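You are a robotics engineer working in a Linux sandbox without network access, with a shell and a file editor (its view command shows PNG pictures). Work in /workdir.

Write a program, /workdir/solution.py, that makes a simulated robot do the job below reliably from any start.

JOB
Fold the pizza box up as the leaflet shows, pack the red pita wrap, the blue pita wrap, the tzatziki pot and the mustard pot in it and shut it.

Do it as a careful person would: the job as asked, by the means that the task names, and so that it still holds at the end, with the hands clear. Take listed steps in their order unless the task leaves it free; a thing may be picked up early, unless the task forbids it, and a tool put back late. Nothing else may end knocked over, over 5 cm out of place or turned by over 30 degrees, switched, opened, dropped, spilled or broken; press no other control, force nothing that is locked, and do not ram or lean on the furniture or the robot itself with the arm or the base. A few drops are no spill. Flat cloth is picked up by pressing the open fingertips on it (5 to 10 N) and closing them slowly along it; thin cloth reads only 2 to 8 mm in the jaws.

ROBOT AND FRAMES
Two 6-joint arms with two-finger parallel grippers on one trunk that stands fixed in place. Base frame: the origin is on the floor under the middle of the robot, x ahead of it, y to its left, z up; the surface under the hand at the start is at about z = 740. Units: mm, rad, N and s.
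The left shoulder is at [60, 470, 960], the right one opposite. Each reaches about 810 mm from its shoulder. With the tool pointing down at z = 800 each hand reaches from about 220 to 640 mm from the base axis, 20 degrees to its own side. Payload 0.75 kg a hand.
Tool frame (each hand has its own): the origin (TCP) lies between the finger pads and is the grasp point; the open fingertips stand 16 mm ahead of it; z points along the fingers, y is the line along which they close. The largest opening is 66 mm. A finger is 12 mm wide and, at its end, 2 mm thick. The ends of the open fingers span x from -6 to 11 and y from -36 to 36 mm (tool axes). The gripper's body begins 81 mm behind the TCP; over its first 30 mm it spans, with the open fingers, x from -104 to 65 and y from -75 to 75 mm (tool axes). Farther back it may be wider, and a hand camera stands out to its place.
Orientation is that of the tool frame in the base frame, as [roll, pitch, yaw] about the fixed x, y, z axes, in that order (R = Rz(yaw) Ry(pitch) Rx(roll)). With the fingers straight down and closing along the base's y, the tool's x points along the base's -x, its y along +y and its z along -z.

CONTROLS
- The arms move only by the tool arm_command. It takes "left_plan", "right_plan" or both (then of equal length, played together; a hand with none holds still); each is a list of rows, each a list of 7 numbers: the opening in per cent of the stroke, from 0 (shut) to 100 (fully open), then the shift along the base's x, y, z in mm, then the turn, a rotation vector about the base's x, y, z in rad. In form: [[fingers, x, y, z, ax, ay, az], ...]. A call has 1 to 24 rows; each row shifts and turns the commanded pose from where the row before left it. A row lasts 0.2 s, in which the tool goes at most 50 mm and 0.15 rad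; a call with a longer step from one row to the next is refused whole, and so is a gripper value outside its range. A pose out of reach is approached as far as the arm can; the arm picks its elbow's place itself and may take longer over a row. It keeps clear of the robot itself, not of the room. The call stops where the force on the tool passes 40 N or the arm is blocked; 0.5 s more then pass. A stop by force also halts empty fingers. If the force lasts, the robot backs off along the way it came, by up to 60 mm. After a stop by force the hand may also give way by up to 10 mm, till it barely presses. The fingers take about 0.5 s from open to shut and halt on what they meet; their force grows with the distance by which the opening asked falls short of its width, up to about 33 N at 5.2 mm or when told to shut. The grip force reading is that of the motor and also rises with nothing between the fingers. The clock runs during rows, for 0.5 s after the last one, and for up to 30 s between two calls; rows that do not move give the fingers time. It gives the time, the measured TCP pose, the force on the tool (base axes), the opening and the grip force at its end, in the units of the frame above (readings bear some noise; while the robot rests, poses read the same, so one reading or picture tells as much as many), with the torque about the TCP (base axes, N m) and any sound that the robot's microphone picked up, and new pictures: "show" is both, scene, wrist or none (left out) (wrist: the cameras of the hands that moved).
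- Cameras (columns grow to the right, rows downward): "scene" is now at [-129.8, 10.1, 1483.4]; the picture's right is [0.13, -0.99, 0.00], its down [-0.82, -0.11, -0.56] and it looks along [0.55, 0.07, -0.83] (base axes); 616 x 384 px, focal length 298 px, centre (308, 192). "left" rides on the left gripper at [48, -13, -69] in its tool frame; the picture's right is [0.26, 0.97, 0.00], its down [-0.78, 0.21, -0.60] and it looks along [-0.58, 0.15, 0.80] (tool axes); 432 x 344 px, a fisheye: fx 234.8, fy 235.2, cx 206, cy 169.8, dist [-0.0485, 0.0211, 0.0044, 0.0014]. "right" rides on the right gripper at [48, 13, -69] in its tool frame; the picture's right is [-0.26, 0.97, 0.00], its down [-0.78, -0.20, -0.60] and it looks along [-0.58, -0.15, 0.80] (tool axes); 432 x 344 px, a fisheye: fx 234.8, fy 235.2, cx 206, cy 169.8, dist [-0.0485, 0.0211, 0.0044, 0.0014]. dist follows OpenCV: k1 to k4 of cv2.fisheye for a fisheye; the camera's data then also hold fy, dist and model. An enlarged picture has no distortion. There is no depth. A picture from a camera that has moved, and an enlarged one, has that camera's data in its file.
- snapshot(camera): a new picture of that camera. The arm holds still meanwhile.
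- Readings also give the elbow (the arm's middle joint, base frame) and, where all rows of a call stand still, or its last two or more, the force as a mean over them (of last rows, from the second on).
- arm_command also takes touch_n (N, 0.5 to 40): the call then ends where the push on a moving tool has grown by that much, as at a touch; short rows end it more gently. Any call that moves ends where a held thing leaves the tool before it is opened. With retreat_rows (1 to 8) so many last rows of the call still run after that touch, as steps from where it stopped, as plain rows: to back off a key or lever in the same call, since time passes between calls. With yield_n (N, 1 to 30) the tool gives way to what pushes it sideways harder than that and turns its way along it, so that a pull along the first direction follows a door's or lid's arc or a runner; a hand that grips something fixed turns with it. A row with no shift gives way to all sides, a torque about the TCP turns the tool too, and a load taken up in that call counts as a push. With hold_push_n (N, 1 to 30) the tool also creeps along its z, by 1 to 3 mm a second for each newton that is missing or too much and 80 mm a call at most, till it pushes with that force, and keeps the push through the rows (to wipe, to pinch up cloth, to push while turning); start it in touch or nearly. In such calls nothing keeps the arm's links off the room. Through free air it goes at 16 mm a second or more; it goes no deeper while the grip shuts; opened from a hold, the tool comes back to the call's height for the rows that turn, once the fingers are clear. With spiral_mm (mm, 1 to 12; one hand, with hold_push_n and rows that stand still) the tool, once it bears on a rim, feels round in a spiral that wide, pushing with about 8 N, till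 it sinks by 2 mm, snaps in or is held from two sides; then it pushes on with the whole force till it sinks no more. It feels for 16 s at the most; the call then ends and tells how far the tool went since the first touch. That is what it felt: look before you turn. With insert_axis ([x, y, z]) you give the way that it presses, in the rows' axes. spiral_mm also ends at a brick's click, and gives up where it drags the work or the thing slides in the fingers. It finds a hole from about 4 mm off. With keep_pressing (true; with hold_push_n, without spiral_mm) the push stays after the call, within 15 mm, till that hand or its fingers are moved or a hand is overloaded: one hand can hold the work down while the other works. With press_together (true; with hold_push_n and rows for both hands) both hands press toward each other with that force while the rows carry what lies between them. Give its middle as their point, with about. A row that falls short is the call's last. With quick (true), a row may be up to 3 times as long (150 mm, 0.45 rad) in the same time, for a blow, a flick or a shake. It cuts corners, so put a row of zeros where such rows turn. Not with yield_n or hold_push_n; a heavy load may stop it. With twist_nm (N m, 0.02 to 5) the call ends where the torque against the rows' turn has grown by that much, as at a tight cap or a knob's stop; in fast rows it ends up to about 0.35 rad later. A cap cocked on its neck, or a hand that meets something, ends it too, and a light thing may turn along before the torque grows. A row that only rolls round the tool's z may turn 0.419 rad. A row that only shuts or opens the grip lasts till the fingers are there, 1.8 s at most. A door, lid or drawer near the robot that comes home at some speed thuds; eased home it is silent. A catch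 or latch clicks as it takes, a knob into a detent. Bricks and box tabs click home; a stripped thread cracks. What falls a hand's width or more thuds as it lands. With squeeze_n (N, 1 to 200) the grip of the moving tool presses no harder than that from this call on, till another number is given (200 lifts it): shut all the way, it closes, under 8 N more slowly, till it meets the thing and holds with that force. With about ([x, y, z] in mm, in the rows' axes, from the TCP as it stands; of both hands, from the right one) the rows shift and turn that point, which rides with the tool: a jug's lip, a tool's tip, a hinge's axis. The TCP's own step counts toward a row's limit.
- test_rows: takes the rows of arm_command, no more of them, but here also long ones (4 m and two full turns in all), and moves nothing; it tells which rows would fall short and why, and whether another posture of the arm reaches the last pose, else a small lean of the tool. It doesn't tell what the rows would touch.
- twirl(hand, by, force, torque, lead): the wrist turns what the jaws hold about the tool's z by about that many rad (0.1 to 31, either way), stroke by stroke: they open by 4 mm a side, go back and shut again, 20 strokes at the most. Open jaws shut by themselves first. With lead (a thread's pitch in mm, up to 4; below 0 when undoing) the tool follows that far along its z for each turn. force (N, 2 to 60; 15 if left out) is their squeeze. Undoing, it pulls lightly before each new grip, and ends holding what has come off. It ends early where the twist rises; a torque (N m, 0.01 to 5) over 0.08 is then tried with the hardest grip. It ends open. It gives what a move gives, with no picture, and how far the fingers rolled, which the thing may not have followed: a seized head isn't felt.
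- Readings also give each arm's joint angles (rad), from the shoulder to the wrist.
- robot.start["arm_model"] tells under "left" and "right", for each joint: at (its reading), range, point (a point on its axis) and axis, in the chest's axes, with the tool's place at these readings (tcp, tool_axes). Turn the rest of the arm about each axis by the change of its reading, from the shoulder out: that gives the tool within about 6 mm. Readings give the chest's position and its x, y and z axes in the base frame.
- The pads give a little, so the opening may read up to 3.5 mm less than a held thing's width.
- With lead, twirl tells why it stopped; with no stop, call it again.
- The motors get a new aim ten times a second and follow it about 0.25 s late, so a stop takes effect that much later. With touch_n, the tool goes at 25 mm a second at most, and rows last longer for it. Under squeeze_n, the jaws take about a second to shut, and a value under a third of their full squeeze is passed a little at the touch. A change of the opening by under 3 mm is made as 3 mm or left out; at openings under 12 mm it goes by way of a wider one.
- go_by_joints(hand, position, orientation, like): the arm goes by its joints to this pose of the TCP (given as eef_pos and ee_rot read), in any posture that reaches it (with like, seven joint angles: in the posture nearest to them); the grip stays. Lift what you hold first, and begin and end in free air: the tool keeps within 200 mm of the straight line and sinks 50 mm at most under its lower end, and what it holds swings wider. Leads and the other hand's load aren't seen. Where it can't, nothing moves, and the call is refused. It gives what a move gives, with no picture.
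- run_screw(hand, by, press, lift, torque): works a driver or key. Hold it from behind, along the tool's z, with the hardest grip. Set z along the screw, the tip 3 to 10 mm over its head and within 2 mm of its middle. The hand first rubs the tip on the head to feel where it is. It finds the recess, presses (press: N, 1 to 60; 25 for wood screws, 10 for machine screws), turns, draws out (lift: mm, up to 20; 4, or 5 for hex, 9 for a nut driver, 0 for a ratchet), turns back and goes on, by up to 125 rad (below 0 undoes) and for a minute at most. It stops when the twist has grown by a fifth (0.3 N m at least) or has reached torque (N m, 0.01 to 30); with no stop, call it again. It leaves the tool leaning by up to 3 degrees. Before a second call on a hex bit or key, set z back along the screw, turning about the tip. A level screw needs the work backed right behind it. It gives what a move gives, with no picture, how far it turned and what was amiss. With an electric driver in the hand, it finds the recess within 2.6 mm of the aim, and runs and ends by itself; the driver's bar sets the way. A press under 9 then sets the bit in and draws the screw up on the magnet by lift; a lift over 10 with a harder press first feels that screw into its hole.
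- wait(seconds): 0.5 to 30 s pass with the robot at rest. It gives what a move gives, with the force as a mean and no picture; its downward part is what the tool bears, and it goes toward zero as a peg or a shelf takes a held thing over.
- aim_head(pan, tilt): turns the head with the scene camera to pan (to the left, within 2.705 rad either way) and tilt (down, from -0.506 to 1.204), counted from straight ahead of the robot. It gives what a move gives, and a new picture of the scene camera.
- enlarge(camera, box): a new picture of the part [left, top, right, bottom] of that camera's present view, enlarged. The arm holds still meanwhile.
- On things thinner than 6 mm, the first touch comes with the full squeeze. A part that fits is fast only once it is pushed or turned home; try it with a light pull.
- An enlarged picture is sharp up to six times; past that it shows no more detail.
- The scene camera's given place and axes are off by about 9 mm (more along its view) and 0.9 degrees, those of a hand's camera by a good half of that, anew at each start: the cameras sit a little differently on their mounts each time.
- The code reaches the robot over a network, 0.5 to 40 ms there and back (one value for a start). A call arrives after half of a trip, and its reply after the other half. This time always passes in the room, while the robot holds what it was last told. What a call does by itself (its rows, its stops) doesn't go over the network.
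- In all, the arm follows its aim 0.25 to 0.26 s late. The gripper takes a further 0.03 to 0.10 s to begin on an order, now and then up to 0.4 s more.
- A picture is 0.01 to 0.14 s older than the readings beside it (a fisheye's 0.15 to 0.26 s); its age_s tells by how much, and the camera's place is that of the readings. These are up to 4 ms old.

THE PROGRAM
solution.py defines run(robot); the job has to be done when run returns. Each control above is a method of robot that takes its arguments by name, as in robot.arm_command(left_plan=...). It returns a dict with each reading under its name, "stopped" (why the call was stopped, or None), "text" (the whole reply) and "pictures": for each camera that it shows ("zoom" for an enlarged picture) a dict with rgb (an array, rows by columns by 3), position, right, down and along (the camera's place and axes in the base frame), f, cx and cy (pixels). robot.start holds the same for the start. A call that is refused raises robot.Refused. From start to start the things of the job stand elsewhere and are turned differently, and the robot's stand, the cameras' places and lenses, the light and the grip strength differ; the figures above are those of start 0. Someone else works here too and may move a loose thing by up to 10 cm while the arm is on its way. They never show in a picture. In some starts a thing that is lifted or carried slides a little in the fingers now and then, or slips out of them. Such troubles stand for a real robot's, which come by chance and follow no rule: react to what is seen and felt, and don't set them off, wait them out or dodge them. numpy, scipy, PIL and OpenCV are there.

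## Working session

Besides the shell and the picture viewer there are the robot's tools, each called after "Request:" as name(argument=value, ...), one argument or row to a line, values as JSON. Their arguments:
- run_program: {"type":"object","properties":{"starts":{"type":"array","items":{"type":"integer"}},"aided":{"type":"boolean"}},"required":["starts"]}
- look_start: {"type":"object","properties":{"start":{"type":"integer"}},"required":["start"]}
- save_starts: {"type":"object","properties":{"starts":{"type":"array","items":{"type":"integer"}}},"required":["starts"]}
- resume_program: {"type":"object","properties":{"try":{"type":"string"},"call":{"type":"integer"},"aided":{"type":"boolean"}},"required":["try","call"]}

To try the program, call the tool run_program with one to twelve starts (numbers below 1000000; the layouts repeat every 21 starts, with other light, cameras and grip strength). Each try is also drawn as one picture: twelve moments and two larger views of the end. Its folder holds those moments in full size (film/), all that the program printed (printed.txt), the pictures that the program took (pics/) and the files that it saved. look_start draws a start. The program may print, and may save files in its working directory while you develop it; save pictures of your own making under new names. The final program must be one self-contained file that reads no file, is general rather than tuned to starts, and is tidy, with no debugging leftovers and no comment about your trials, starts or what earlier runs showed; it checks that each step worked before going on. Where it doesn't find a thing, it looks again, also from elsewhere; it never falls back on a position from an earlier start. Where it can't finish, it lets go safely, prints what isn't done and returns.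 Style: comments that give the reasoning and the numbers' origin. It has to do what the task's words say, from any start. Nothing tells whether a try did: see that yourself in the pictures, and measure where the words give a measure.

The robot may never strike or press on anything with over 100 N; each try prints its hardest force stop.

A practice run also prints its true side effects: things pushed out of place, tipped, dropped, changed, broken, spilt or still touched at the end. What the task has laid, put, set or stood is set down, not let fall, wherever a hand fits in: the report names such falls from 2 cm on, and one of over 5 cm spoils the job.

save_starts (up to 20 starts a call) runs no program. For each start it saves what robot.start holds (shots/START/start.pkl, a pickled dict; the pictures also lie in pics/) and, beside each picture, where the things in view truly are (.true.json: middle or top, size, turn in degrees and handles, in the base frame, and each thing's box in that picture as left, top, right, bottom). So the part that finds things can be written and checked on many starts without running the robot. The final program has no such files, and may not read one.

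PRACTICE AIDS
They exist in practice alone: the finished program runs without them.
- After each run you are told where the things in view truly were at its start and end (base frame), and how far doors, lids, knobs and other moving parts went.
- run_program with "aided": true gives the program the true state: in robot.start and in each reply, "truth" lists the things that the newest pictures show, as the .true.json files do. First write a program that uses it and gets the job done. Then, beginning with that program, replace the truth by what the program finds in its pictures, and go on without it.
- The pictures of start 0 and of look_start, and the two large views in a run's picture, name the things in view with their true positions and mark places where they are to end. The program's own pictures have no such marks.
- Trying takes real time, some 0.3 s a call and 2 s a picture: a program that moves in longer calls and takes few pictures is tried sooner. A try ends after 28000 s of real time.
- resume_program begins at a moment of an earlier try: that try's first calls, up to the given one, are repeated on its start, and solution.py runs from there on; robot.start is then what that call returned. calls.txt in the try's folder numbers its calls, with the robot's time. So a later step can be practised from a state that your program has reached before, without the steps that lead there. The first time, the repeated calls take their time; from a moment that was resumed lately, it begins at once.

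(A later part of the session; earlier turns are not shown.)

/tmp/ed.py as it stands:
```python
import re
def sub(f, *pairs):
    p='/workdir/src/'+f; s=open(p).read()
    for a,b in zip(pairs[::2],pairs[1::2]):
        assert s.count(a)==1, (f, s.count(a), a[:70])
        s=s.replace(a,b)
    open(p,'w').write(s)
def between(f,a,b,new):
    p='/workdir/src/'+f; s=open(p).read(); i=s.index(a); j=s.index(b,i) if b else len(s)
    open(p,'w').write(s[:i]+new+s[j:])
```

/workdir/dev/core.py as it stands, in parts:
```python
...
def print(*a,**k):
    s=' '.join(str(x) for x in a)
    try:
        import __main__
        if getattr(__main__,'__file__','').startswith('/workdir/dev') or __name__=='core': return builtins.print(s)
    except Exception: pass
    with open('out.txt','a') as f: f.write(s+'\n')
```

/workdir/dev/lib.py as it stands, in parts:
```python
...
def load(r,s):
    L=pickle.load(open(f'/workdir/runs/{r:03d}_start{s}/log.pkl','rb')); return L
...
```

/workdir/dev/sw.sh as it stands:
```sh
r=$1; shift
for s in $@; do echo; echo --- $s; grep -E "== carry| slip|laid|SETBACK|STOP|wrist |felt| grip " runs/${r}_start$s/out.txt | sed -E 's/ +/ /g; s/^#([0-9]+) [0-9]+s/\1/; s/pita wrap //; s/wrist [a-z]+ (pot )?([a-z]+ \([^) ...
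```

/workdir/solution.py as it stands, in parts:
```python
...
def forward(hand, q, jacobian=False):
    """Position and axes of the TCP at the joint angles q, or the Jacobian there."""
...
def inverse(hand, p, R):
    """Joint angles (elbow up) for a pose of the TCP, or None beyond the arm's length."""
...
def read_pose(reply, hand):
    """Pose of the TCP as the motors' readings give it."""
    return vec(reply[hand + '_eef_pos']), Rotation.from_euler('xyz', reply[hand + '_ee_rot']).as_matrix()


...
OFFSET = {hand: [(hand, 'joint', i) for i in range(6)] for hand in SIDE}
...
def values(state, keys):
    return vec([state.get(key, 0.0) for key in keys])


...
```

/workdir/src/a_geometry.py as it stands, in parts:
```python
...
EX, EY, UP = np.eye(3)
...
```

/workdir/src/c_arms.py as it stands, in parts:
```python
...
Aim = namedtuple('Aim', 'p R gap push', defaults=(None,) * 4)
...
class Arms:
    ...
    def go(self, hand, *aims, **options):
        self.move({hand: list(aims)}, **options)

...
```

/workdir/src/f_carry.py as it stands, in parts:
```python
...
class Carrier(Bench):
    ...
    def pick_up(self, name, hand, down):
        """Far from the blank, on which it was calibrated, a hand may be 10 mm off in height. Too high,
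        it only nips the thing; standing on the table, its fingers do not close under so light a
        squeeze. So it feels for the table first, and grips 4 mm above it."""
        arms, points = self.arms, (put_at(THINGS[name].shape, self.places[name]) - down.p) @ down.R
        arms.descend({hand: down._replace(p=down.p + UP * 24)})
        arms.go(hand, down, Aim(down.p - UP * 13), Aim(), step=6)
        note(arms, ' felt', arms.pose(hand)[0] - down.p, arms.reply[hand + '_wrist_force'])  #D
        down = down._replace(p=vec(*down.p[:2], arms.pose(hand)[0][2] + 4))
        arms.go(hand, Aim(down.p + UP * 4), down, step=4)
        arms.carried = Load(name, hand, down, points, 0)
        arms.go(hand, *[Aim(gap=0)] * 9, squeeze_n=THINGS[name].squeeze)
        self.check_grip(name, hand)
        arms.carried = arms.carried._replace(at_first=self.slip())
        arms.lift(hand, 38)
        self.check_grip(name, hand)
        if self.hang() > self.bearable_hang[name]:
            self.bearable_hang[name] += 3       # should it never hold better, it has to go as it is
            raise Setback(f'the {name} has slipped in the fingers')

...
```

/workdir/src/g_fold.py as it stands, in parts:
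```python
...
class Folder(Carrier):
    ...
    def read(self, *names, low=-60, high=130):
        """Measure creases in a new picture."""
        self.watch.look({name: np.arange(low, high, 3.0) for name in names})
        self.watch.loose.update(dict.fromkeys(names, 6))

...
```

Request:
run_program(
  starts=[106,114,108],
  aided=true,
)

```text
start 106: the program ran to its end; ended at 328 s after 229 calls; force stops 3, the hardest at 49 N; side effects: none; picture: runs/091_start106/film.png
truly, at the start (base frame, mm): pizza box middle [468.0, 98.0, 741.0], turned 149.0 degrees; red pita wrap middle [672.0, 244.0, 757.0], turned 9.0 degrees; pizza box inside top [467.0, 96.0, 743.0], turned 149.0 degrees; blue pita wrap middle [317.0, -441.0, 757.0], turned 15.0 degrees; tzatziki pot middle [515.0, 508.0, 756.0], turned 150.0 degrees; mustard pot middle [538.0, -319.0, 756.0], turned -138.0 degrees; pizza box lid middle [334.0, -122.0, 741.0], turned to 0.0 degrees (shut 90.0, open 0.0); pizza box back wall middle [400.0, -14.0, 741.0], turned to -0.0 degrees (shut 90.0, open 0.0); pizza box right side middle [360.0, 163.0, 741.0], turned to 0.0 degrees (shut 90.0, open 0.0); pizza box right lid wing middle [233.0, -65.0, 741.0], turned to 0.0 degrees (shut 90.0, open 0.0); pizza box right front ear middle [428.0, 276.0, 741.0], turned to -0.0 degrees (shut 90.0, open 0.0); pizza box right back ear middle [292.0, 51.0, 741.0], turned to 0.0 degrees (shut 90.0, open 0.0); pizza box left lid wing middle [432.0, -185.0, 741.0], turned to 0.0 degrees (shut 90.0, open 0.0); pizza box left back ear middle [508.0, -79.0, 741.0], turned to 0.0 degrees (shut 90.0, open 0.0); pizza box lid flap middle [271.0, -226.0, 741.0], turned to 0.0 degrees (shut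 90.0, open 0.0); pizza box front wall middle [536.0, 210.0, 741.0], turned to -0.0 degrees (shut 90.0, open 0.0)
truly, at the end (base frame, mm): pizza box middle [468.0, 98.0, 741.0], turned 149.0 degrees; red pita wrap middle [570.0, 364.0, 757.0], turned 61.0 degrees; pizza box inside top [467.0, 96.0, 743.0], turned 149.0 degrees; blue pita wrap middle [317.0, -441.0, 757.0], turned 15.0 degrees; tzatziki pot middle [511.0, 515.0, 756.0], turned 148.0 degrees; mustard pot middle [545.0, -326.0, 756.0], turned -143.0 degrees; light bulb middle [200.0, 670.0, 1060.0], turned 90.0 degrees; pizza box right front ear middle [428.0, 276.0, 741.0], turned to -0.0 degrees (shut 90.0, open 0.0); pizza box lid flap middle [271.0, -226.0, 741.0], turned to 0.0 degrees (shut 90.0, open 0.0); pizza box left lid wing middle [432.0, -185.0, 741.0], turned to 0.0 degrees (shut 90.0, open 0.0); pizza box right side middle [360.0, 163.0, 741.0], turned to 0.0 degrees (shut 90.0, open 0.0); pizza box inner wall middle [564.0, 257.0, 741.0], turned to 0.0 degrees (shut 90.0, open 0.0); pizza box wall top middle [550.0, 234.0, 741.0], turned to 0.0 degrees (shut 90.0, open 0.0); pizza box front wall middle [536.0, 210.0, 741.0], turned to -0.0 degrees (shut 90.0, open 0.0); pizza box lid middle [334.0, -122.0, 741.0], turned to 0.0 degrees (shut 90.0, open 0.0); battery charger middle [370.0, 880.0, 839.0], turned -180.0 degrees
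truly, parts that move: pizza box lid turns from 90 (shut) to 0 (open) degrees: 0 at the start, 0 to 0 on the way, 0 at the end; pizza box back wall turns from 90 (shut) to 0 (open) degrees: -0 at the start, -0 to -0 on the way, -0 at the end; pizza box right side turns from 90 (shut) to 0 (open) degrees: 0 at the start, 0 to 0 on the way, 0 at the end; pizza box right lid wing turns from 90 (shut) to 0 (open) degrees: 0 at the start, 0 to 0 on the way, 0 at the end; pizza box right front ear turns from 90 (shut) to 0 (open) degrees: -0 at the start, -0 to -0 on the way, -0 at the end; pizza box right back ear turns from 90 (shut) to 0 (open) degrees: 0 at the start, 0 to 0 on the way, 0 at the end; pizza box left lid wing turns from 90 (shut) to 0 (open) degrees: 0 at the start, 0 to 0 on the way, 0 at the end; pizza box left back ear turns from 90 (shut) to 0 (open) degrees: 0 at the start, 0 to 0 on the way, 0 at the end

start 114: the program ran to its end; ended at 319 s after 254 calls; force stops 1, the hardest at 49 N; side effects: none; picture: runs/091_start114/film.png
truly, at the start (base frame, mm): pizza box middle [440.0, 49.0, 741.0], turned -178.0 degrees; red pita wrap middle [567.0, 480.0, 757.0], turned 115.0 degrees; pizza box inside top [440.0, 47.0, 743.0], turned -178.0 degrees; blue pita wrap middle [454.0, -490.0, 757.0], turned 80.0 degrees; tzatziki pot middle [402.0, 416.0, 756.0], turned -63.0 degrees; mustard pot middle [281.0, -305.0, 756.0], turned -124.0 degrees; pizza box right front ear middle [309.0, 176.0, 741.0], turned to -0.0 degrees (shut 90.0, open 0.0); pizza box right side middle [314.0, 44.0, 741.0], turned to 0.0 degrees (shut 90.0, open 0.0); pizza box front wall middle [435.0, 180.0, 741.0], turned to -0.0 degrees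 (shut 90.0, open 0.0); pizza box wall top middle [434.0, 208.0, 741.0], turned to 0.0 degrees (shut 90.0, open 0.0); pizza box inner wall middle [432.0, 235.0, 741.0], turned to 0.0 degrees (shut 90.0, open 0.0); pizza box right back ear middle [320.0, -87.0, 741.0], turned to 0.0 degrees (shut 90.0, open 0.0); pizza box right lid wing middle [335.0, -216.0, 741.0], turned to 0.0 degrees (shut 90.0, open 0.0); pizza box back wall middle [446.0, -82.0, 741.0], turned to -0.0 degrees (shut 90.0, open 0.0); pizza box left front ear middle [561.0, 187.0, 741.0], turned to -0.0 degrees (shut 90.0, open 0.0); pizza box lid middle [451.0, -208.0, 741.0], turned to 0.0 degrees (shut 90.0, open 0.0)
truly, at the end (base frame, mm): pizza box middle [440.0, 49.0, 741.0], turned -178.0 degrees; red pita wrap middle [559.0, 492.0, 757.0], turned 92.0 degrees; pizza box inside top [440.0, 47.0, 743.0], turned -178.0 degrees; blue pita wrap middle [468.0, -496.0, 757.0], turned 90.0 degrees; tzatziki pot middle [395.0, 415.0, 756.0], turned -164.0 degrees; mustard pot middle [281.0, -305.0, 756.0], turned -124.0 degrees; light bulb middle [200.0, 670.0, 1060.0], turned 90.0 degrees; pizza box lid flap middle [456.0, -329.0, 741.0], turned to 0.0 degrees (shut 90.0, open 0.0); light bulb middle [120.0, 670.0, 1060.0], turned 90.0 degrees; pizza box right lid wing middle [335.0, -216.0, 741.0], turned to 0.0 degrees (shut 90.0, open 0.0); pizza box inner wall middle [432.0, 235.0, 741.0], turned to 0.0 degrees (shut 90.0, open 0.0); pizza box lid middle [451.0, -208.0, 741.0], turned to 0.0 degrees (shut 90.0, open 0.0); pizza box wall top middle [434.0, 208.0, 741.0], turned to 0.0 degrees (shut 90.0, open 0.0); pizza box right front ear middle [309.0, 176.0, 741.0], turned to -0.0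 degrees (shut 90.0, open 0.0); pizza box front wall middle [435.0, 180.0, 741.0], turned to -0.0 degrees (shut 90.0, open 0.0); pizza box left lid wing middle [568.0, -206.0, 741.0], turned to 0.0 degrees (shut 90.0, open 0.0)
truly, parts that move: pizza box right front ear turns from 90 (shut) to 0 (open) degrees: -0 at the start, -0 to -0 on the way, -0 at the end; pizza box right side turns from 90 (shut) to 0 (open) degrees: 0 at the start, 0 to 0 on the way, 0 at the end; pizza box front wall turns from 90 (shut) to 0 (open) degrees: -0 at the start, -0 to -0 on the way, -0 at the end; pizza box wall top turns from 90 (shut) to 0 (open) degrees: 0 at the start, 0 to 0 on the way, 0 at the end; pizza box inner wall turns from 90 (shut) to 0 (open) degrees: 0 at the start, 0 to 0 on the way, 0 at the end; pizza box right back ear turns from 90 (shut) to 0 (open) degrees: 0 at the start, 0 to 0 on the way, 0 at the end; pizza box right lid wing turns from 90 (shut) to 0 (open) degrees: 0 at the start, 0 to 0 on the way, 0 at the end; pizza box back wall turns from 90 (shut) to 0 (open) degrees: -0 at the start, -0 to -0 on the way, -0 at the end

start 108: the program ran to its end; ended at 338 s after 252 calls; force stops 1, the hardest at 45 N; side effects: none; picture: runs/091_start108/film.png
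truly, at the start (base frame, mm): pizza box middle [416.0, 186.0, 741.0], turned -169.0 degrees; red pita wrap middle [646.0, 366.0, 757.0], turned 71.0 degrees; pizza box inside top [417.0, 185.0, 743.0], turned -169.0 degrees; blue pita wrap middle [510.0, -303.0, 757.0], turned -10.0 degrees; tzatziki pot middle [302.0, 506.0, 756.0], turned -15.0 degrees; mustard pot middle [314.0, -262.0, 756.0], turned -121.0 degrees; pizza box right side middle [293.0, 161.0, 741.0], turned to 0.0 degrees (shut 90.0, open 0.0); pizza box front wall middle [391.0, 315.0, 741.0], turned to -0.0 degrees (shut 90.0, open 0.0); pizza box right front ear middle [267.0, 291.0, 741.0], turned to -0.0 degrees (shut 90.0, open 0.0); pizza box wall top middle [385.0, 342.0, 741.0], turned to 0.0 degrees (shut 90.0, open 0.0); pizza box inner wall middle [380.0, 369.0, 741.0], turned to 0.0 degrees (shut 90.0, open 0.0); pizza box right back ear middle [318.0, 33.0, 741.0], turned to 0.0 degrees (shut 90.0, open 0.0); pizza box left side middle [540.0, 211.0, 741.0], turned to 0.0 degrees (shut 90.0, open 0.0); pizza box right lid wing middle [353.0, -92.0, 741.0], turned to 0.0 degrees (shut 90.0, open 0.0); pizza box left front ear middle [514.0, 341.0, 741.0], turned to -0.0 degrees (shut 90.0, open 0.0); pizza box back wall middle [442.0, 57.0, 741.0], turned to -0.0 degrees (shut 90.0, open 0.0)
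truly, at the end (base frame, mm): pizza box middle [416.0, 186.0, 741.0], turned -169.0 degrees; red pita wrap middle [570.0, 401.0, 757.0], turned 41.0 degrees; pizza box inside top [417.0, 185.0, 743.0], turned -169.0 degrees; blue pita wrap middle [510.0, -303.0, 757.0], turned 90.0 degrees; tzatziki pot middle [302.0, 506.0, 756.0], turned -15.0 degrees; mustard pot middle [308.0, -257.0, 756.0], turned 42.0 degrees; pizza box inner wall middle [380.0, 369.0, 741.0], turned to 0.0 degrees (shut 90.0, open 0.0); pizza box wall top middle [385.0, 342.0, 741.0], turned to 0.0 degrees (shut 90.0, open 0.0); pizza box front wall middle [391.0, 315.0, 741.0], turned to -0.0 degrees (shut 90.0, open 0.0); pizza box right front ear middle [267.0, 291.0, 741.0], turned to -0.0 degrees (shut 90.0, open 0.0); pizza box left front ear middle [514.0, 341.0, 741.0], turned to -0.0 degrees (shut 90.0, open 0.0); pizza box right side middle [293.0, 161.0, 741.0], turned to 0.0 degrees (shut 90.0, open 0.0); pizza box lid flap middle [491.0, -185.0, 741.0], turned to 0.0 degrees (shut 90.0, open 0.0); pizza box left side middle [540.0, 211.0, 741.0], turned to 0.0 degrees (shut 90.0, open 0.0); pizza box right lid wing middle [353.0, -92.0, 741.0], turned to 0.0 degrees (shut 90.0, open 0.0)
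truly, parts that move: pizza box right side turns from 90 (shut) to 0 (open) degrees: 0 at the start, 0 to 0 on the way, 0 at the end; pizza box front wall turns from 90 (shut) to 0 (open) degrees: -0 at the start, -0 to -0 on the way, -0 at the end; pizza box right front ear turns from 90 (shut) to 0 (open) degrees: -0 at the start, -0 to -0 on the way, -0 at the end; pizza box wall top turns from 90 (shut) to 0 (open) degrees: 0 at the start, 0 to 0 on the way, 0 at the end; pizza box inner wall turns from 90 (shut) to 0 (open) degrees: 0 at the start, 0 to 0 on the way, 0 at the end; pizza box right back ear turns from 90 (shut) to 0 (open) degrees: 0 at the start, 0 to 0 on the way, 0 at the end; pizza box left side turns from 90 (shut) to 0 (open) degrees: 0 at the start, 0 to 0 on the way, 0 at the end; pizza box right lid wing turns from 90 (shut) to 0 (open) degrees: 0 at the start, 0 to 0 on the way, 0 at the end
```

```bash
cd /workdir; bash dev/sw.sh 091 106 114 108
```

```text
--- 106

100  red 0 6 | left (-40, -15) | felt 1.8 F16.9 | grip 39/3.4 | [-1.3 35] z16.4 t2 | grip 39/5.7 | [0.2 0] z16.7 t2 | grip 39/5.2 | [0.3 -0] z15.3 t3 | laid [4.2 -11.9 7]
121  blue 0 6 | right (0, 0) | STOP stopped in row 8 (right hand): the force on the tool passed its limit a | SETBACK stopped in row 8 (right hand): the force on the tool passed its limi
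131  tzatziki pot 0 6 | left (0, 0) | felt -7.5 F16.6 | grip 48/3.2 | grip 48/2.9 | grip 48/0.4 | laid [-0.4 -0.1 -9]
149  mustard pot 0 6 | right (0, 0) | felt -3.5 F20.3 | grip 49/2.1 | grip 49/1.2 | grip 49/2.6 | laid [-0.2 -2.1 6]
167  red 0 6 | left (0, 0) | felt -7.1 F13.4 | grip 36/4.2 | [-4.3 0] z-3.3 t0 | grip 36/4.3 | [-0.8 0] z-3.5 t0 | grip 36/3.9 | [-0.9 1] z-2.9 t0 | laid [3.6 0.1 -1]
188  blue 0 6 | right (0, 0) | STOP stopped in row 8 (right hand): the force on the tool passed its limit a | SETBACK stopped in row 8 (right hand): the force on the tool passed its limi
198  red 0 6 | left (0, 0) | felt -7.1 F12.7 | grip 37/0.4 | [-3.4 3] z0.5 t0 | grip 37/3.2 | [-0.7 -0] z0.8 t0 | grip 37/6.9 | [-1.5 0] z0.1 t0 | laid [6.9 0.4 0]
219  blue 0 6 | right (0, 0) | STOP stopped in row 8 (right hand): the force on the tool passed its limit a | SETBACK stopped in row 8 (right hand): the force on the tool passed its limi

--- 114

97  red 0 6 | left (0, 0) | left (0, 0) | felt -7. F18.4 | grip 36/1.1 | [-6.2 9] z-0. t0 | grip 36/2.6 | [-0. -0] z-0.6 t0 | grip 36/3. | [-0.8 -0] z0. t0 | laid [12.9 7.7 179]
121  blue 0 6 | right (0, 0) | felt -0.6 F30.0 | grip 36/0.2 | [-13.3 14] z7.3 t0 | grip 36/0.7 | [-0.6 0] z6.7 t0 | grip 36/0.5 | [-0.5 0] z7.5 t0 | laid [6.8 0.1 179]
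142  tzatziki pot 0 6 | left (0, 0) | felt -5.8 F23.3 | grip 49/1. | grip 49/2. | grip 49/0.9 | laid [-2.6 0.6 4]
160  mustard pot 0 6 | right (0, 0) | STOP stopped in row 8 (right hand): the force on the tool passed its limit a | SETBACK stopped in row 8 (right hand): the force on the tool passed its limi
170  red 0 6 | left (0, 0) | felt -6.8 F10.6 | grip 36/2.4 | [-5.8 8] z-1.3 t0 | grip 36/3.7 | [-0.7 -0] z0.5 t0 | grip 36/9.3 | [-1. 4] z2.9 t1 | laid [15.8 6.1 1]
191  blue 0 6 | right (0, 0) | felt -0.3 F29.5 | grip 37/1.8 | [-12.3 12] z5.8 t0 | grip 37/1.4 | [-0. -0] z5.3 t0 | grip 37/3.1 | [0.1 -0] z4.9 t0 | laid [7.9 -0. -0]
212  red 0 6 | left (0, 0) | felt -6.7 F12.0 | grip 36/0.1 | [-6.4 11] z1.2 t0 | grip 36/0.7 | [-0.1 -0] z0.5 t0 | grip 36/2.3 | [-0.5 -1] z0.7 t0 | laid [15.6 3.7 0]
233  blue 0 6 | right (0, 0) | felt -0.4 F26.6 | grip 36/0. | [-12.7 12] z7.5 t0 | grip 36/0.2 | [-0.4 0] z7.4 t0 | grip 36/1.1 | [-0.2 -0] z6.9 t0 | laid [6.5 0.8 0]

--- 108

97  red 0 6 | left (-15, 0) | felt -2.2 F19.3 | grip 36/3.8 | [-3.2 16] z2.2 t0 | grip 36/4.9 | [-1.4 1] z2.2 t0 | grip 36/4. | [-1.2 0] z1.9 t0 | laid [5.8 8. -1]
118  blue 0 6 | right (0, 0) | felt -4.7 F16.7 | grip 36/2.9 | [-10.7 6] z0.4 t0 | grip 36/3.4 | [0. -0] z-0.1 t0 | grip 36/-0.8 | [0.6 1] z0.8 t0 | laid [12.5 -1.6 179]
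139  tzatziki pot 0 6 | left (0, 0) | STOP stopped in row 8 (left hand): the force on the tool passed its limit at | SETBACK stopped in row 8 (left hand): the force on the tool passed its limit
149  mustard pot 0 6 | right (0, 0) | felt -4.9 F32.1 | grip 49/0.7 | grip 49/2.6 | grip 49/-1.5 | laid [-4.3 2.1 8]
168  red 0 6 | left (0, 0) | felt -4.1 F12.6 | grip 36/0.3 | [-8.2 6] z3.6 t0 | grip 36/-0.4 | [-1.1 0] z3.3 t0 | grip 36/1.1 | [-1.4 -0] z2.9 t0 | laid [5.7 7.6 -2]
189  blue 0 6 | right (0, 0) | felt -5.1 F23.6 | grip 36/2.9 | [-11.2 11] z-0. t0 | grip 36/3.2 | [-0.8 -0] z-0.4 t0 | grip 36/6.1 | [-0.7 -0] z-0.2 t0 | laid [16.2 -0.7 0]
210  red 0 6 | left (0, 0) | felt -4.2 F19.6 | grip 36/3.4 | [-9.1 3] z0.4 t0 | grip 36/4.4 | [-0.4 -0] z0.4 t0 | grip 36/3.6 | [-1.7 0] z0.4 t0 | laid [6.6 3.5 -1]
231  blue 0 6 | right (0, 0) | felt -5.1 F18.6 | grip 36/2.2 | [-10.8 9] z0.7 t0 | grip 36/4.2 | [-0.8 0] z0.7 t0 | grip 36/3.3 | [-0.9 -0] z0.7 t1 | laid [9.8 1. -0]
```

```bash
cd /workdir; grep -E "felt| grip " runs/091_start114/out.txt | sed -n 1,8p | cut -c1-100;  grep -E " grip " runs/090_start114/out.txt | sed -n 1,6p | cut -c1-100; python3 - <<'E'
import pickle,sys
sys.path.insert(0,'/workdir')
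from solution import *
L=pickle.load(open('/workdir/runs/091_start114/log.pkl','rb'))
for i in list(range(105,118)):
    e=L[i]; r=e['r']; h='left'
    if h+'_finger_gap' in r:
        p=forward(h, inverse(h, *read_pose(r, h)) + values(e['state'], OFFSET[h]))[0]
        print(i+1,r['time_s'],r[h+'_finger_gap'],e['aim'][h][0]-p,p[2].round(1),r[h+'_wrist_force'])
E
```

```text
#108 136s  felt [ 1.6  0.1 -7. ] [-2.8, -0.6, 18.4]
#110 141s  grip 36.6 [-0.4 -0.3  1.1]
#112 143s  grip 36.6 [-0.  -0.1  2.6]
#114 145s  grip 36.6 [-1.8 -1.1  3. ]
#129 161s  felt [ 0.8  0.6 -0.6] [-12.7, -2.0, 30.0]
#131 167s  grip 36.6 [ 2.  -1.5  0.2]
#133 168s  grip 36.6 [ 0.3 -1.1  0.7]
#135 170s  grip 36.6 [1.8 1.1 0.5]
#111 140s  grip 36.8 [ 1.2 -2.4  4.6]
#113 142s  grip 36.8 [ 0.9 -2.2  3.2]
#131 164s  grip 37.5 [ 0.9 -2.5  2. ]
#133 166s  grip 37.5 [2.  0.1 2.1]
#151 188s  grip 38.4 [1.3 0.2 6.6]
#153 189s  grip 38.6 [0.4 0.2 5.7]
106 132.7 66.0 [-1.3  1.9 -3.6] 803.6 [1.5, -1.2, 1.9]
107 134.0 66.0 [2.  1.1 1.8] 783.2 [-2.2, 0.4, 2.2]
108 136.1 65.3 [-1.6 -0.1 -6. ] 754.0 [-2.8, -0.6, 18.4]
109 137.7 66.0 [-0.3 -0.2 -0.5] 758.5 [-4.1, 0.0, 1.4]
110 141.4 36.6 [-0.4 -0.3  1.1] 757.0 [-6.1, -0.4, 1.1]
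112 143.0 36.6 [-0.  -0.1  2.6] 793.5 [0.2, -0.1, -4.7]
114 144.6 36.6 [-1.8 -1.1  3. ] 827.0 [8.9, 0.4, -3.3]
117 147.5 36.6 [-0.8 -2.7  1.1] 759.9 [-3.1, -1.0, 0.3]
118 149.8 45.5 [-1.  -3.3  1.1] 819.9 [-0.5, -0.4, -2.5]
```

```bash
cd /workdir; python3 - <<'E'
import pickle,sys,glob
sys.path.insert(0,'/workdir')
from solution import *
rows=[]
for f in sorted(glob.glob('/workdir/runs/0[89][059]_start*/log.pkl')):
    if f[14:17] not in ('085','089','090'): continue
    L=pickle.load(open(f,'rb'))
    for i,e in enumerate(L):
        if e and e['name']=='arm_command' and e['kw'].get('squeeze_n') in (2,3,4,6) and len(next(iter(e['kw'].values())))==9:
            h='left' if 'left_plan' in e['kw'] else 'right'
            if not 25<e['r'][h+'_finger_gap']: continue
            def lag(e): return (e['aim'][h][0]-forward(h, inverse(h, *read_pose(e['r'], h)) + values(e['state'], OFFSET[h]))[0])[2]
            a,b=L[i-2],L[i-1]
            rows.append((lag(b),b['r'][h+'_wrist_force'][2]-a['r'][h+'_wrist_force'][2],b['r'][h+'_wrist_force'][2]))
R=np.array(rows); print(len(R)); print(np.percentile(R,[0,2,10,50,90,98,100],axis=0).T)
print(R[R[:,0]<-1.3])
E
```

```text
160
[[-2.4 -1.7 -1.2 -0.   1.4  2.5  4.8]
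 [-1.7 -1.3 -0.9  0.1  1.7  6.4 10.3]
 [ 1.   1.1  1.5  2.2  3.4  8.2 12.4]]
[[-1.3 -1.   1.6]
 [-1.5  0.4  1.5]
 [-2.4  2.5  4.2]
 [-1.4  0.5  3.6]
 [-1.5 -0.4  2. ]
 [-1.3 -0.2  2.1]
 [-2.3  6.8  8.5]
 [-1.3 -0.7  1.6]
 [-1.4  0.   2.2]
 [-1.9  0.9  3.4]
 [-1.7 -1.1  1. ]
 [-1.4 -0.1  1.7]]
```

```bash
cd /workdir; cat > /tmp/e4.py <<'E'
exec(open('/workdir/dev/ed.py').read())
sub('f_carry.py', '''        arms.go(hand, down, Aim(down.p - UP * 13), Aim(), step=6)
''', '''        # On a steady way down, the joints' friction changes the force by 2 N at the most.
        in_air = arms.reply[hand + '_wrist_force'][2]
        for depth in range(0, 13, 3):
            arms.go(hand, Aim(down.p - UP * depth), step=6)
            if arms.reply[hand + '_wrist_force'][2] > in_air + 4:
                break
''')
E
python3 /tmp/e4.py; bash dev/mk.sh "$(cat dev/x_swing.py)" "CASES = [(0,6),(0,6)]"
```

```text
(no output)
```

Request:
run_program(
  starts=[106,114,108],
  aided=true,
)

```text
start 106: the program ran to its end; ended at 319 s after 231 calls; force stops 0; side effects: none; picture: runs/092_start106/film.png
truly, at the start (base frame, mm): pizza box middle [468.0, 98.0, 741.0], turned 149.0 degrees; red pita wrap middle [672.0, 244.0, 757.0], turned 9.0 degrees; pizza box inside top [467.0, 96.0, 743.0], turned 149.0 degrees; blue pita wrap middle [317.0, -441.0, 757.0], turned 15.0 degrees; tzatziki pot middle [515.0, 508.0, 756.0], turned 150.0 degrees; mustard pot middle [538.0, -319.0, 756.0], turned -138.0 degrees; pizza box lid middle [334.0, -122.0, 741.0], turned to 0.0 degrees (shut 90.0, open 0.0); pizza box back wall middle [400.0, -14.0, 741.0], turned to -0.0 degrees (shut 90.0, open 0.0); pizza box right side middle [360.0, 163.0, 741.0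], turned to 0.0 degrees (shut 90.0, open 0.0); pizza box right lid wing middle [233.0, -65.0, 741.0], turned to 0.0 degrees (shut 90.0, open 0.0); pizza box right front ear middle [428.0, 276.0, 741.0], turned to -0.0 degrees (shut 90.0, open 0.0); pizza box right back ear middle [292.0, 51.0, 741.0], turned to 0.0 degrees (shut 90.0, open 0.0); pizza box left lid wing middle [432.0, -185.0, 741.0], turned to 0.0 degrees (shut 90.0, open 0.0); pizza box left back ear middle [508.0, -79.0, 741.0], turned to 0.0 degrees (shut 90.0, open 0.0); pizza box lid flap middle [271.0, -226.0, 741.0], turned to 0.0 degrees (shut 90.0, open 0.0); pizza box front wall middle [536.0, 210.0, 741.0], turned to -0.0 degrees (shut 90.0, open 0.0)
truly, at the end (base frame, mm): pizza box middle [468.0, 98.0, 741.0], turned 149.0 degrees; red pita wrap middle [570.0, 364.0, 757.0], turned 45.0 degrees; pizza box inside top [467.0, 96.0, 743.0], turned 149.0 degrees; blue pita wrap middle [323.0, -443.0, 757.0], turned 2.0 degrees; tzatziki pot middle [515.0, 510.0, 756.0], turned 134.0 degrees; mustard pot middle [545.0, -327.0, 756.0], turned -134.0 degrees; light bulb middle [200.0, 670.0, 1060.0], turned 90.0 degrees; pizza box right front ear middle [428.0, 276.0, 741.0], turned to -0.0 degrees (shut 90.0, open 0.0); pizza box lid flap middle [271.0, -226.0, 741.0], turned to 0.0 degrees (shut 90.0, open 0.0); pizza box left lid wing middle [432.0, -185.0, 741.0], turned to 0.0 degrees (shut 90.0, open 0.0); pizza box right side middle [360.0, 163.0, 741.0], turned to 0.0 degrees (shut 90.0, open 0.0); pizza box inner wall middle [564.0, 257.0, 741.0], turned to 0.0 degrees (shut 90.0, open 0.0); pizza box wall top middle [550.0, 234.0, 741.0], turned to 0.0 degrees (shut 90.0, open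 0.0); pizza box front wall middle [536.0, 210.0, 741.0], turned to -0.0 degrees (shut 90.0, open 0.0); pizza box lid middle [334.0, -122.0, 741.0], turned to 0.0 degrees (shut 90.0, open 0.0); battery charger middle [370.0, 880.0, 839.0], turned -180.0 degrees
truly, parts that move: pizza box lid turns from 90 (shut) to 0 (open) degrees: 0 at the start, 0 to 0 on the way, 0 at the end; pizza box back wall turns from 90 (shut) to 0 (open) degrees: -0 at the start, -0 to -0 on the way, -0 at the end; pizza box right side turns from 90 (shut) to 0 (open) degrees: 0 at the start, 0 to 0 on the way, 0 at the end; pizza box right lid wing turns from 90 (shut) to 0 (open) degrees: 0 at the start, 0 to 0 on the way, 0 at the end; pizza box right front ear turns from 90 (shut) to 0 (open) degrees: -0 at the start, -0 to -0 on the way, -0 at the end; pizza box right back ear turns from 90 (shut) to 0 (open) degrees: 0 at the start, 0 to 0 on the way, 0 at the end; pizza box left lid wing turns from 90 (shut) to 0 (open) degrees: 0 at the start, 0 to 0 on the way, 0 at the end; pizza box left back ear turns from 90 (shut) to 0 (open) degrees: 0 at the start, 0 to 0 on the way, 0 at the end

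start 114: the program ran to its end; ended at 289 s after 226 calls; force stops 0; side effects: none; picture: runs/092_start114/film.png
truly, at the start (base frame, mm): pizza box middle [440.0, 49.0, 741.0], turned -178.0 degrees; red pita wrap middle [567.0, 480.0, 757.0], turned 115.0 degrees; pizza box inside top [440.0, 47.0, 743.0], turned -178.0 degrees; blue pita wrap middle [454.0, -490.0, 757.0], turned 80.0 degrees; tzatziki pot middle [402.0, 416.0, 756.0], turned -63.0 degrees; mustard pot middle [281.0, -305.0, 756.0], turned -124.0 degrees; pizza box right front ear middle [309.0, 176.0, 741.0], turned to -0.0 degrees (shut 90.0, open 0.0); pizza box right side middle [314.0, 44.0, 741.0], turned to 0.0 degrees (shut 90.0, open 0.0); pizza box front wall middle [435.0, 180.0, 741.0], turned to -0.0 degrees (shut 90.0, open 0.0); pizza box wall top middle [434.0, 208.0, 741.0], turned to 0.0 degrees (shut 90.0, open 0.0); pizza box inner wall middle [432.0, 235.0, 741.0], turned to 0.0 degrees (shut 90.0, open 0.0); pizza box right back ear middle [320.0, -87.0, 741.0], turned to 0.0 degrees (shut 90.0, open 0.0); pizza box right lid wing middle [335.0, -216.0, 741.0], turned to 0.0 degrees (shut 90.0, open 0.0); pizza box back wall middle [446.0, -82.0, 741.0], turned to -0.0 degrees (shut 90.0, open 0.0); pizza box left front ear middle [561.0, 187.0, 741.0], turned to -0.0 degrees (shut 90.0, open 0.0); pizza box lid middle [451.0, -208.0, 741.0], turned to 0.0 degrees (shut 90.0, open 0.0)
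truly, at the end (base frame, mm): pizza box middle [440.0, 49.0, 741.0], turned -178.0 degrees; red pita wrap middle [559.0, 492.0, 757.0], turned 91.0 degrees; pizza box inside top [440.0, 47.0, 743.0], turned -178.0 degrees; blue pita wrap middle [468.0, -500.0, 757.0], turned 81.0 degrees; tzatziki pot middle [395.0, 418.0, 756.0], turned 108.0 degrees; mustard pot middle [307.0, -348.0, 756.0], turned -127.0 degrees; light bulb middle [200.0, 670.0, 1060.0], turned 90.0 degrees; pizza box lid flap middle [456.0, -329.0, 741.0], turned to 0.0 degrees (shut 90.0, open 0.0); light bulb middle [120.0, 670.0, 1060.0], turned 90.0 degrees; pizza box right lid wing middle [335.0, -216.0, 741.0], turned to 0.0 degrees (shut 90.0, open 0.0); pizza box inner wall middle [432.0, 235.0, 741.0], turned to 0.0 degrees (shut 90.0, open 0.0); pizza box wall top middle [434.0, 208.0, 741.0], turned to 0.0 degrees (shut 90.0, open 0.0); pizza box lid middle [451.0, -208.0, 741.0], turned to 0.0 degrees (shut 90.0, open 0.0); pizza box right front ear middle [309.0, 176.0, 741.0], turned to -0.0 degrees (shut 90.0, open 0.0); pizza box front wall middle [435.0, 180.0, 741.0], turned to -0.0 degrees (shut 90.0, open 0.0); pizza box left lid wing middle [568.0, -206.0, 741.0], turned to 0.0 degrees (shut 90.0, open 0.0)
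truly, parts that move: pizza box right front ear turns from 90 (shut) to 0 (open) degrees: -0 at the start, -0 to -0 on the way, -0 at the end; pizza box right side turns from 90 (shut) to 0 (open) degrees: 0 at the start, 0 to 0 on the way, 0 at the end; pizza box front wall turns from 90 (shut) to 0 (open) degrees: -0 at the start, -0 to -0 on the way, -0 at the end; pizza box wall top turns from 90 (shut) to 0 (open) degrees: 0 at the start, 0 to 0 on the way, 0 at the end; pizza box inner wall turns from 90 (shut) to 0 (open) degrees: 0 at the start, 0 to 0 on the way, 0 at the end; pizza box right back ear turns from 90 (shut) to 0 (open) degrees: 0 at the start, 0 to 0 on the way, 0 at the end; pizza box right lid wing turns from 90 (shut) to 0 (open) degrees: 0 at the start, 0 to 0 on the way, 0 at the end; pizza box back wall turns from 90 (shut) to 0 (open) degrees: -0 at the start, -0 to -0 on the way, -0 at the end

start 108: the program ran to its end; ended at 300 s after 232 calls; force stops 0; side effects: none; picture: runs/092_start108/film.png
truly, at the start (base frame, mm): pizza box middle [416.0, 186.0, 741.0], turned -169.0 degrees; red pita wrap middle [646.0, 366.0, 757.0], turned 71.0 degrees; pizza box inside top [417.0, 185.0, 743.0], turned -169.0 degrees; blue pita wrap middle [510.0, -303.0, 757.0], turned -10.0 degrees; tzatziki pot middle [302.0, 506.0, 756.0], turned -15.0 degrees; mustard pot middle [314.0, -262.0, 756.0], turned -121.0 degrees; pizza box right side middle [293.0, 161.0, 741.0], turned to 0.0 degrees (shut 90.0, open 0.0); pizza box front wall middle [391.0, 315.0, 741.0], turned to -0.0 degrees (shut 90.0, open 0.0); pizza box right front ear middle [267.0, 291.0, 741.0], turned to -0.0 degrees (shut 90.0, open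 0.0); pizza box wall top middle [385.0, 342.0, 741.0], turned to 0.0 degrees (shut 90.0, open 0.0); pizza box inner wall middle [380.0, 369.0, 741.0], turned to 0.0 degrees (shut 90.0, open 0.0); pizza box right back ear middle [318.0, 33.0, 741.0], turned to 0.0 degrees (shut 90.0, open 0.0); pizza box left side middle [540.0, 211.0, 741.0], turned to 0.0 degrees (shut 90.0, open 0.0); pizza box right lid wing middle [353.0, -92.0, 741.0], turned to 0.0 degrees (shut 90.0, open 0.0); pizza box left front ear middle [514.0, 341.0, 741.0], turned to -0.0 degrees (shut 90.0, open 0.0); pizza box back wall middle [442.0, 57.0, 741.0], turned to -0.0 degrees (shut 90.0, open 0.0)
truly, at the end (base frame, mm): pizza box middle [416.0, 186.0, 741.0], turned -169.0 degrees; red pita wrap middle [571.0, 400.0, 757.0], turned 42.0 degrees; pizza box inside top [417.0, 185.0, 743.0], turned -169.0 degrees; blue pita wrap middle [512.0, -305.0, 757.0], turned 89.0 degrees; tzatziki pot middle [307.0, 509.0, 756.0], turned -23.0 degrees; mustard pot middle [310.0, -260.0, 756.0], turned -130.0 degrees; pizza box inner wall middle [380.0, 369.0, 741.0], turned to 0.0 degrees (shut 90.0, open 0.0); pizza box wall top middle [385.0, 342.0, 741.0], turned to 0.0 degrees (shut 90.0, open 0.0); pizza box front wall middle [391.0, 315.0, 741.0], turned to -0.0 degrees (shut 90.0, open 0.0); pizza box right front ear middle [267.0, 291.0, 741.0], turned to -0.0 degrees (shut 90.0, open 0.0); pizza box left front ear middle [514.0, 341.0, 741.0], turned to -0.0 degrees (shut 90.0, open 0.0); pizza box right side middle [293.0, 161.0, 741.0], turned to 0.0 degrees (shut 90.0, open 0.0); pizza box lid flap middle [491.0, -185.0, 741.0], turned to 0.0 degrees (shut 90.0, open 0.0); pizza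 box left side middle [540.0, 211.0, 741.0], turned to 0.0 degrees (shut 90.0, open 0.0); pizza box right lid wing middle [353.0, -92.0, 741.0], turned to 0.0 degrees (shut 90.0, open 0.0)
truly, parts that move: pizza box right side turns from 90 (shut) to 0 (open) degrees: 0 at the start, 0 to 0 on the way, 0 at the end; pizza box front wall turns from 90 (shut) to 0 (open) degrees: -0 at the start, -0 to -0 on the way, -0 at the end; pizza box right front ear turns from 90 (shut) to 0 (open) degrees: -0 at the start, -0 to -0 on the way, -0 at the end; pizza box wall top turns from 90 (shut) to 0 (open) degrees: 0 at the start, 0 to 0 on the way, 0 at the end; pizza box inner wall turns from 90 (shut) to 0 (open) degrees: 0 at the start, 0 to 0 on the way, 0 at the end; pizza box right back ear turns from 90 (shut) to 0 (open) degrees: 0 at the start, 0 to 0 on the way, 0 at the end; pizza box left side turns from 90 (shut) to 0 (open) degrees: 0 at the start, 0 to 0 on the way, 0 at the end; pizza box right lid wing turns from 90 (shut) to 0 (open) degrees: 0 at the start, 0 to 0 on the way, 0 at the end
```

```bash
cd /workdir; bash dev/sw.sh 092 106 114 108
```

```text
--- 106

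100  red 0 6 | left (-40, -10) | felt 1.1 F7.5 | grip 38/4.7 | [-2.5 35] z12.3 t1 | grip 37/7. | [1.5 -0] z15.6 t9 | grip 37/4.8 | [1.6 -0] z13.7 t10 | laid [9.7 -3.7 -0]
121  blue 0 6 | right (0, 0) | felt -4.4 F19.6 | grip 36/2.5 | [-14. 12] z1.1 t0 | grip 36/3. | [-1. 6] z6.6 t1 | STOP stopped in row 7 (right hand): the held thing left the tool; the comman | SETBACK stopped in row 7 (right hand): the held thing left the tool; the com | [43.9 22] z67.3 t0
142  tzatziki pot 0 6 | left (0, 0) | felt -6.5 F6.9 | grip 49/0.1 | grip 49/2.2 | grip 49/1.3 | laid [3.9 -4.6 -0]
163  mustard pot 0 6 | right (0, 0) | felt -3.8 F9.3 | grip 50/-1.6 | grip 50/0.1 | grip 50/1.6 | laid [-0.5 -2.8 -4]
184  red 0 6 | left (0, 0) | felt -6.8 F7.6 | grip 36/3. | [-4.5 3] z-1.8 t0 | grip 36/3.1 | [-0.2 -0] z-1.9 t0 | grip 36/3.1 | [-0.4 0] z-1.1 t0 | laid [6. 1.3 -0]
208  blue 0 6 | right (0, 0) | felt -4.1 F13.9 | grip 36/0.1 | [-14.6 16] z3.9 t0 | grip 36/1. | [-0. -0] z3. t0 | grip 36/5.6 | [-0.1 -0] z3.5 t1 | laid [1.7 -4.4 0]

--- 114

97  red 0 6 | left (0, 0) | felt -6.6 F6.8 | grip 36/2.1 | [-5.6 9] z-0.7 t0 | grip 36/4.9 | [-0.1 -0] z-1.4 t0 | grip 36/4. | [-0.5 -0] z-0.9 t0 | laid [12.2 8. 180]
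121  blue 0 6 | right (0, 0) | felt -0.2 F9.6 | grip 36/1.2 | [-12.8 13] z6.6 t0 | grip 38/0.5 | [-1.5 13] z19.4 t0 | SETBACK the blue has slipped in the fingers | [-1.9 12] z18.4 t0
140  tzatziki pot 0 6 | left (0, 0) | felt -5.5 F6.3 | grip 49/0.1 | grip 49/1.3 | grip 49/-0.6 | laid [-2.9 2.9 7]
161  mustard pot 0 6 | right (0, 0) | felt -2. F11.1 | grip 49/1.2 | grip 49/0.4 | grip 49/1. | laid [-1.4 0.6 9]
180  red 0 6 | left (0, 0) | felt -6.7 F7.7 | grip 36/2.2 | [-6.1 9] z-0.9 t0 | grip 36/3.9 | [-0.5 -0] z-1.4 t0 | grip 36/9.3 | [-0.5 -0] z-1.1 t1 | laid [14.2 4.6 0]
204  blue 0 6 | right (0, 0) | felt -0.3 F13.3 | grip 36/0.7 | [-12.6 14] z7. t0 | grip 36/1.8 | [-0.2 -0] z7. t0 | grip 36/1. | [-0.4 0] z7. t0 | laid [9.6 -3.9 -1]

--- 108

97  red 0 6 | left (-15, 0) | felt -1.9 F6.8 | grip 37/4. | [-1. 17] z3.5 t0 | grip 36/5.7 | [-0.5 -2] z3.6 t0 | grip 36/4.2 | [-0.8 -2] z3.2 t1 | laid [10.1 4.2 -1]
118  blue 0 6 | right (0, 0) | right (0, 0) | felt -5. F12.6 | grip 36/1.4 | [-11.2 7] z1.6 t0 | grip 36/2.5 | [0.4 0] z1.6 t0 | grip 36/0.6 | [1. 1] z1.3 t1 | laid [8. 0.2 180]
145  tzatziki pot 0 6 | left (0, 0) | felt -4.3 F17.2 | grip 49/0.5 | grip 49/0.3 | grip 49/2.8 | laid [-0.8 6.8 12]
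165  mustard pot 0 6 | right (0, 0) | felt -4.5 F8.7 | grip 49/0.5 | grip 49/0. | grip 49/0.5 | laid [-2.9 -1. 8]
185  red 0 6 | left (0, 0) | felt -4. F7.0 | grip 36/2.3 | [-9.7 5] z1.7 t0 | grip 36/1.9 | [-1.5 1] z2.1 t0 | grip 36/0.4 | [0.1 -0] z1.6 t1 | laid [7.5 3.5 -2]
209  blue 0 6 | right (0, 0) | felt -4.8 F6.6 | grip 36/1. | [-11.3 10] z2.2 t0 | grip 36/2.8 | [0.2 0] z2.4 t0 | grip 36/10.3 | [-0.1 -0] z2.6 t1 | laid [11.3 -0.6 -1]
```

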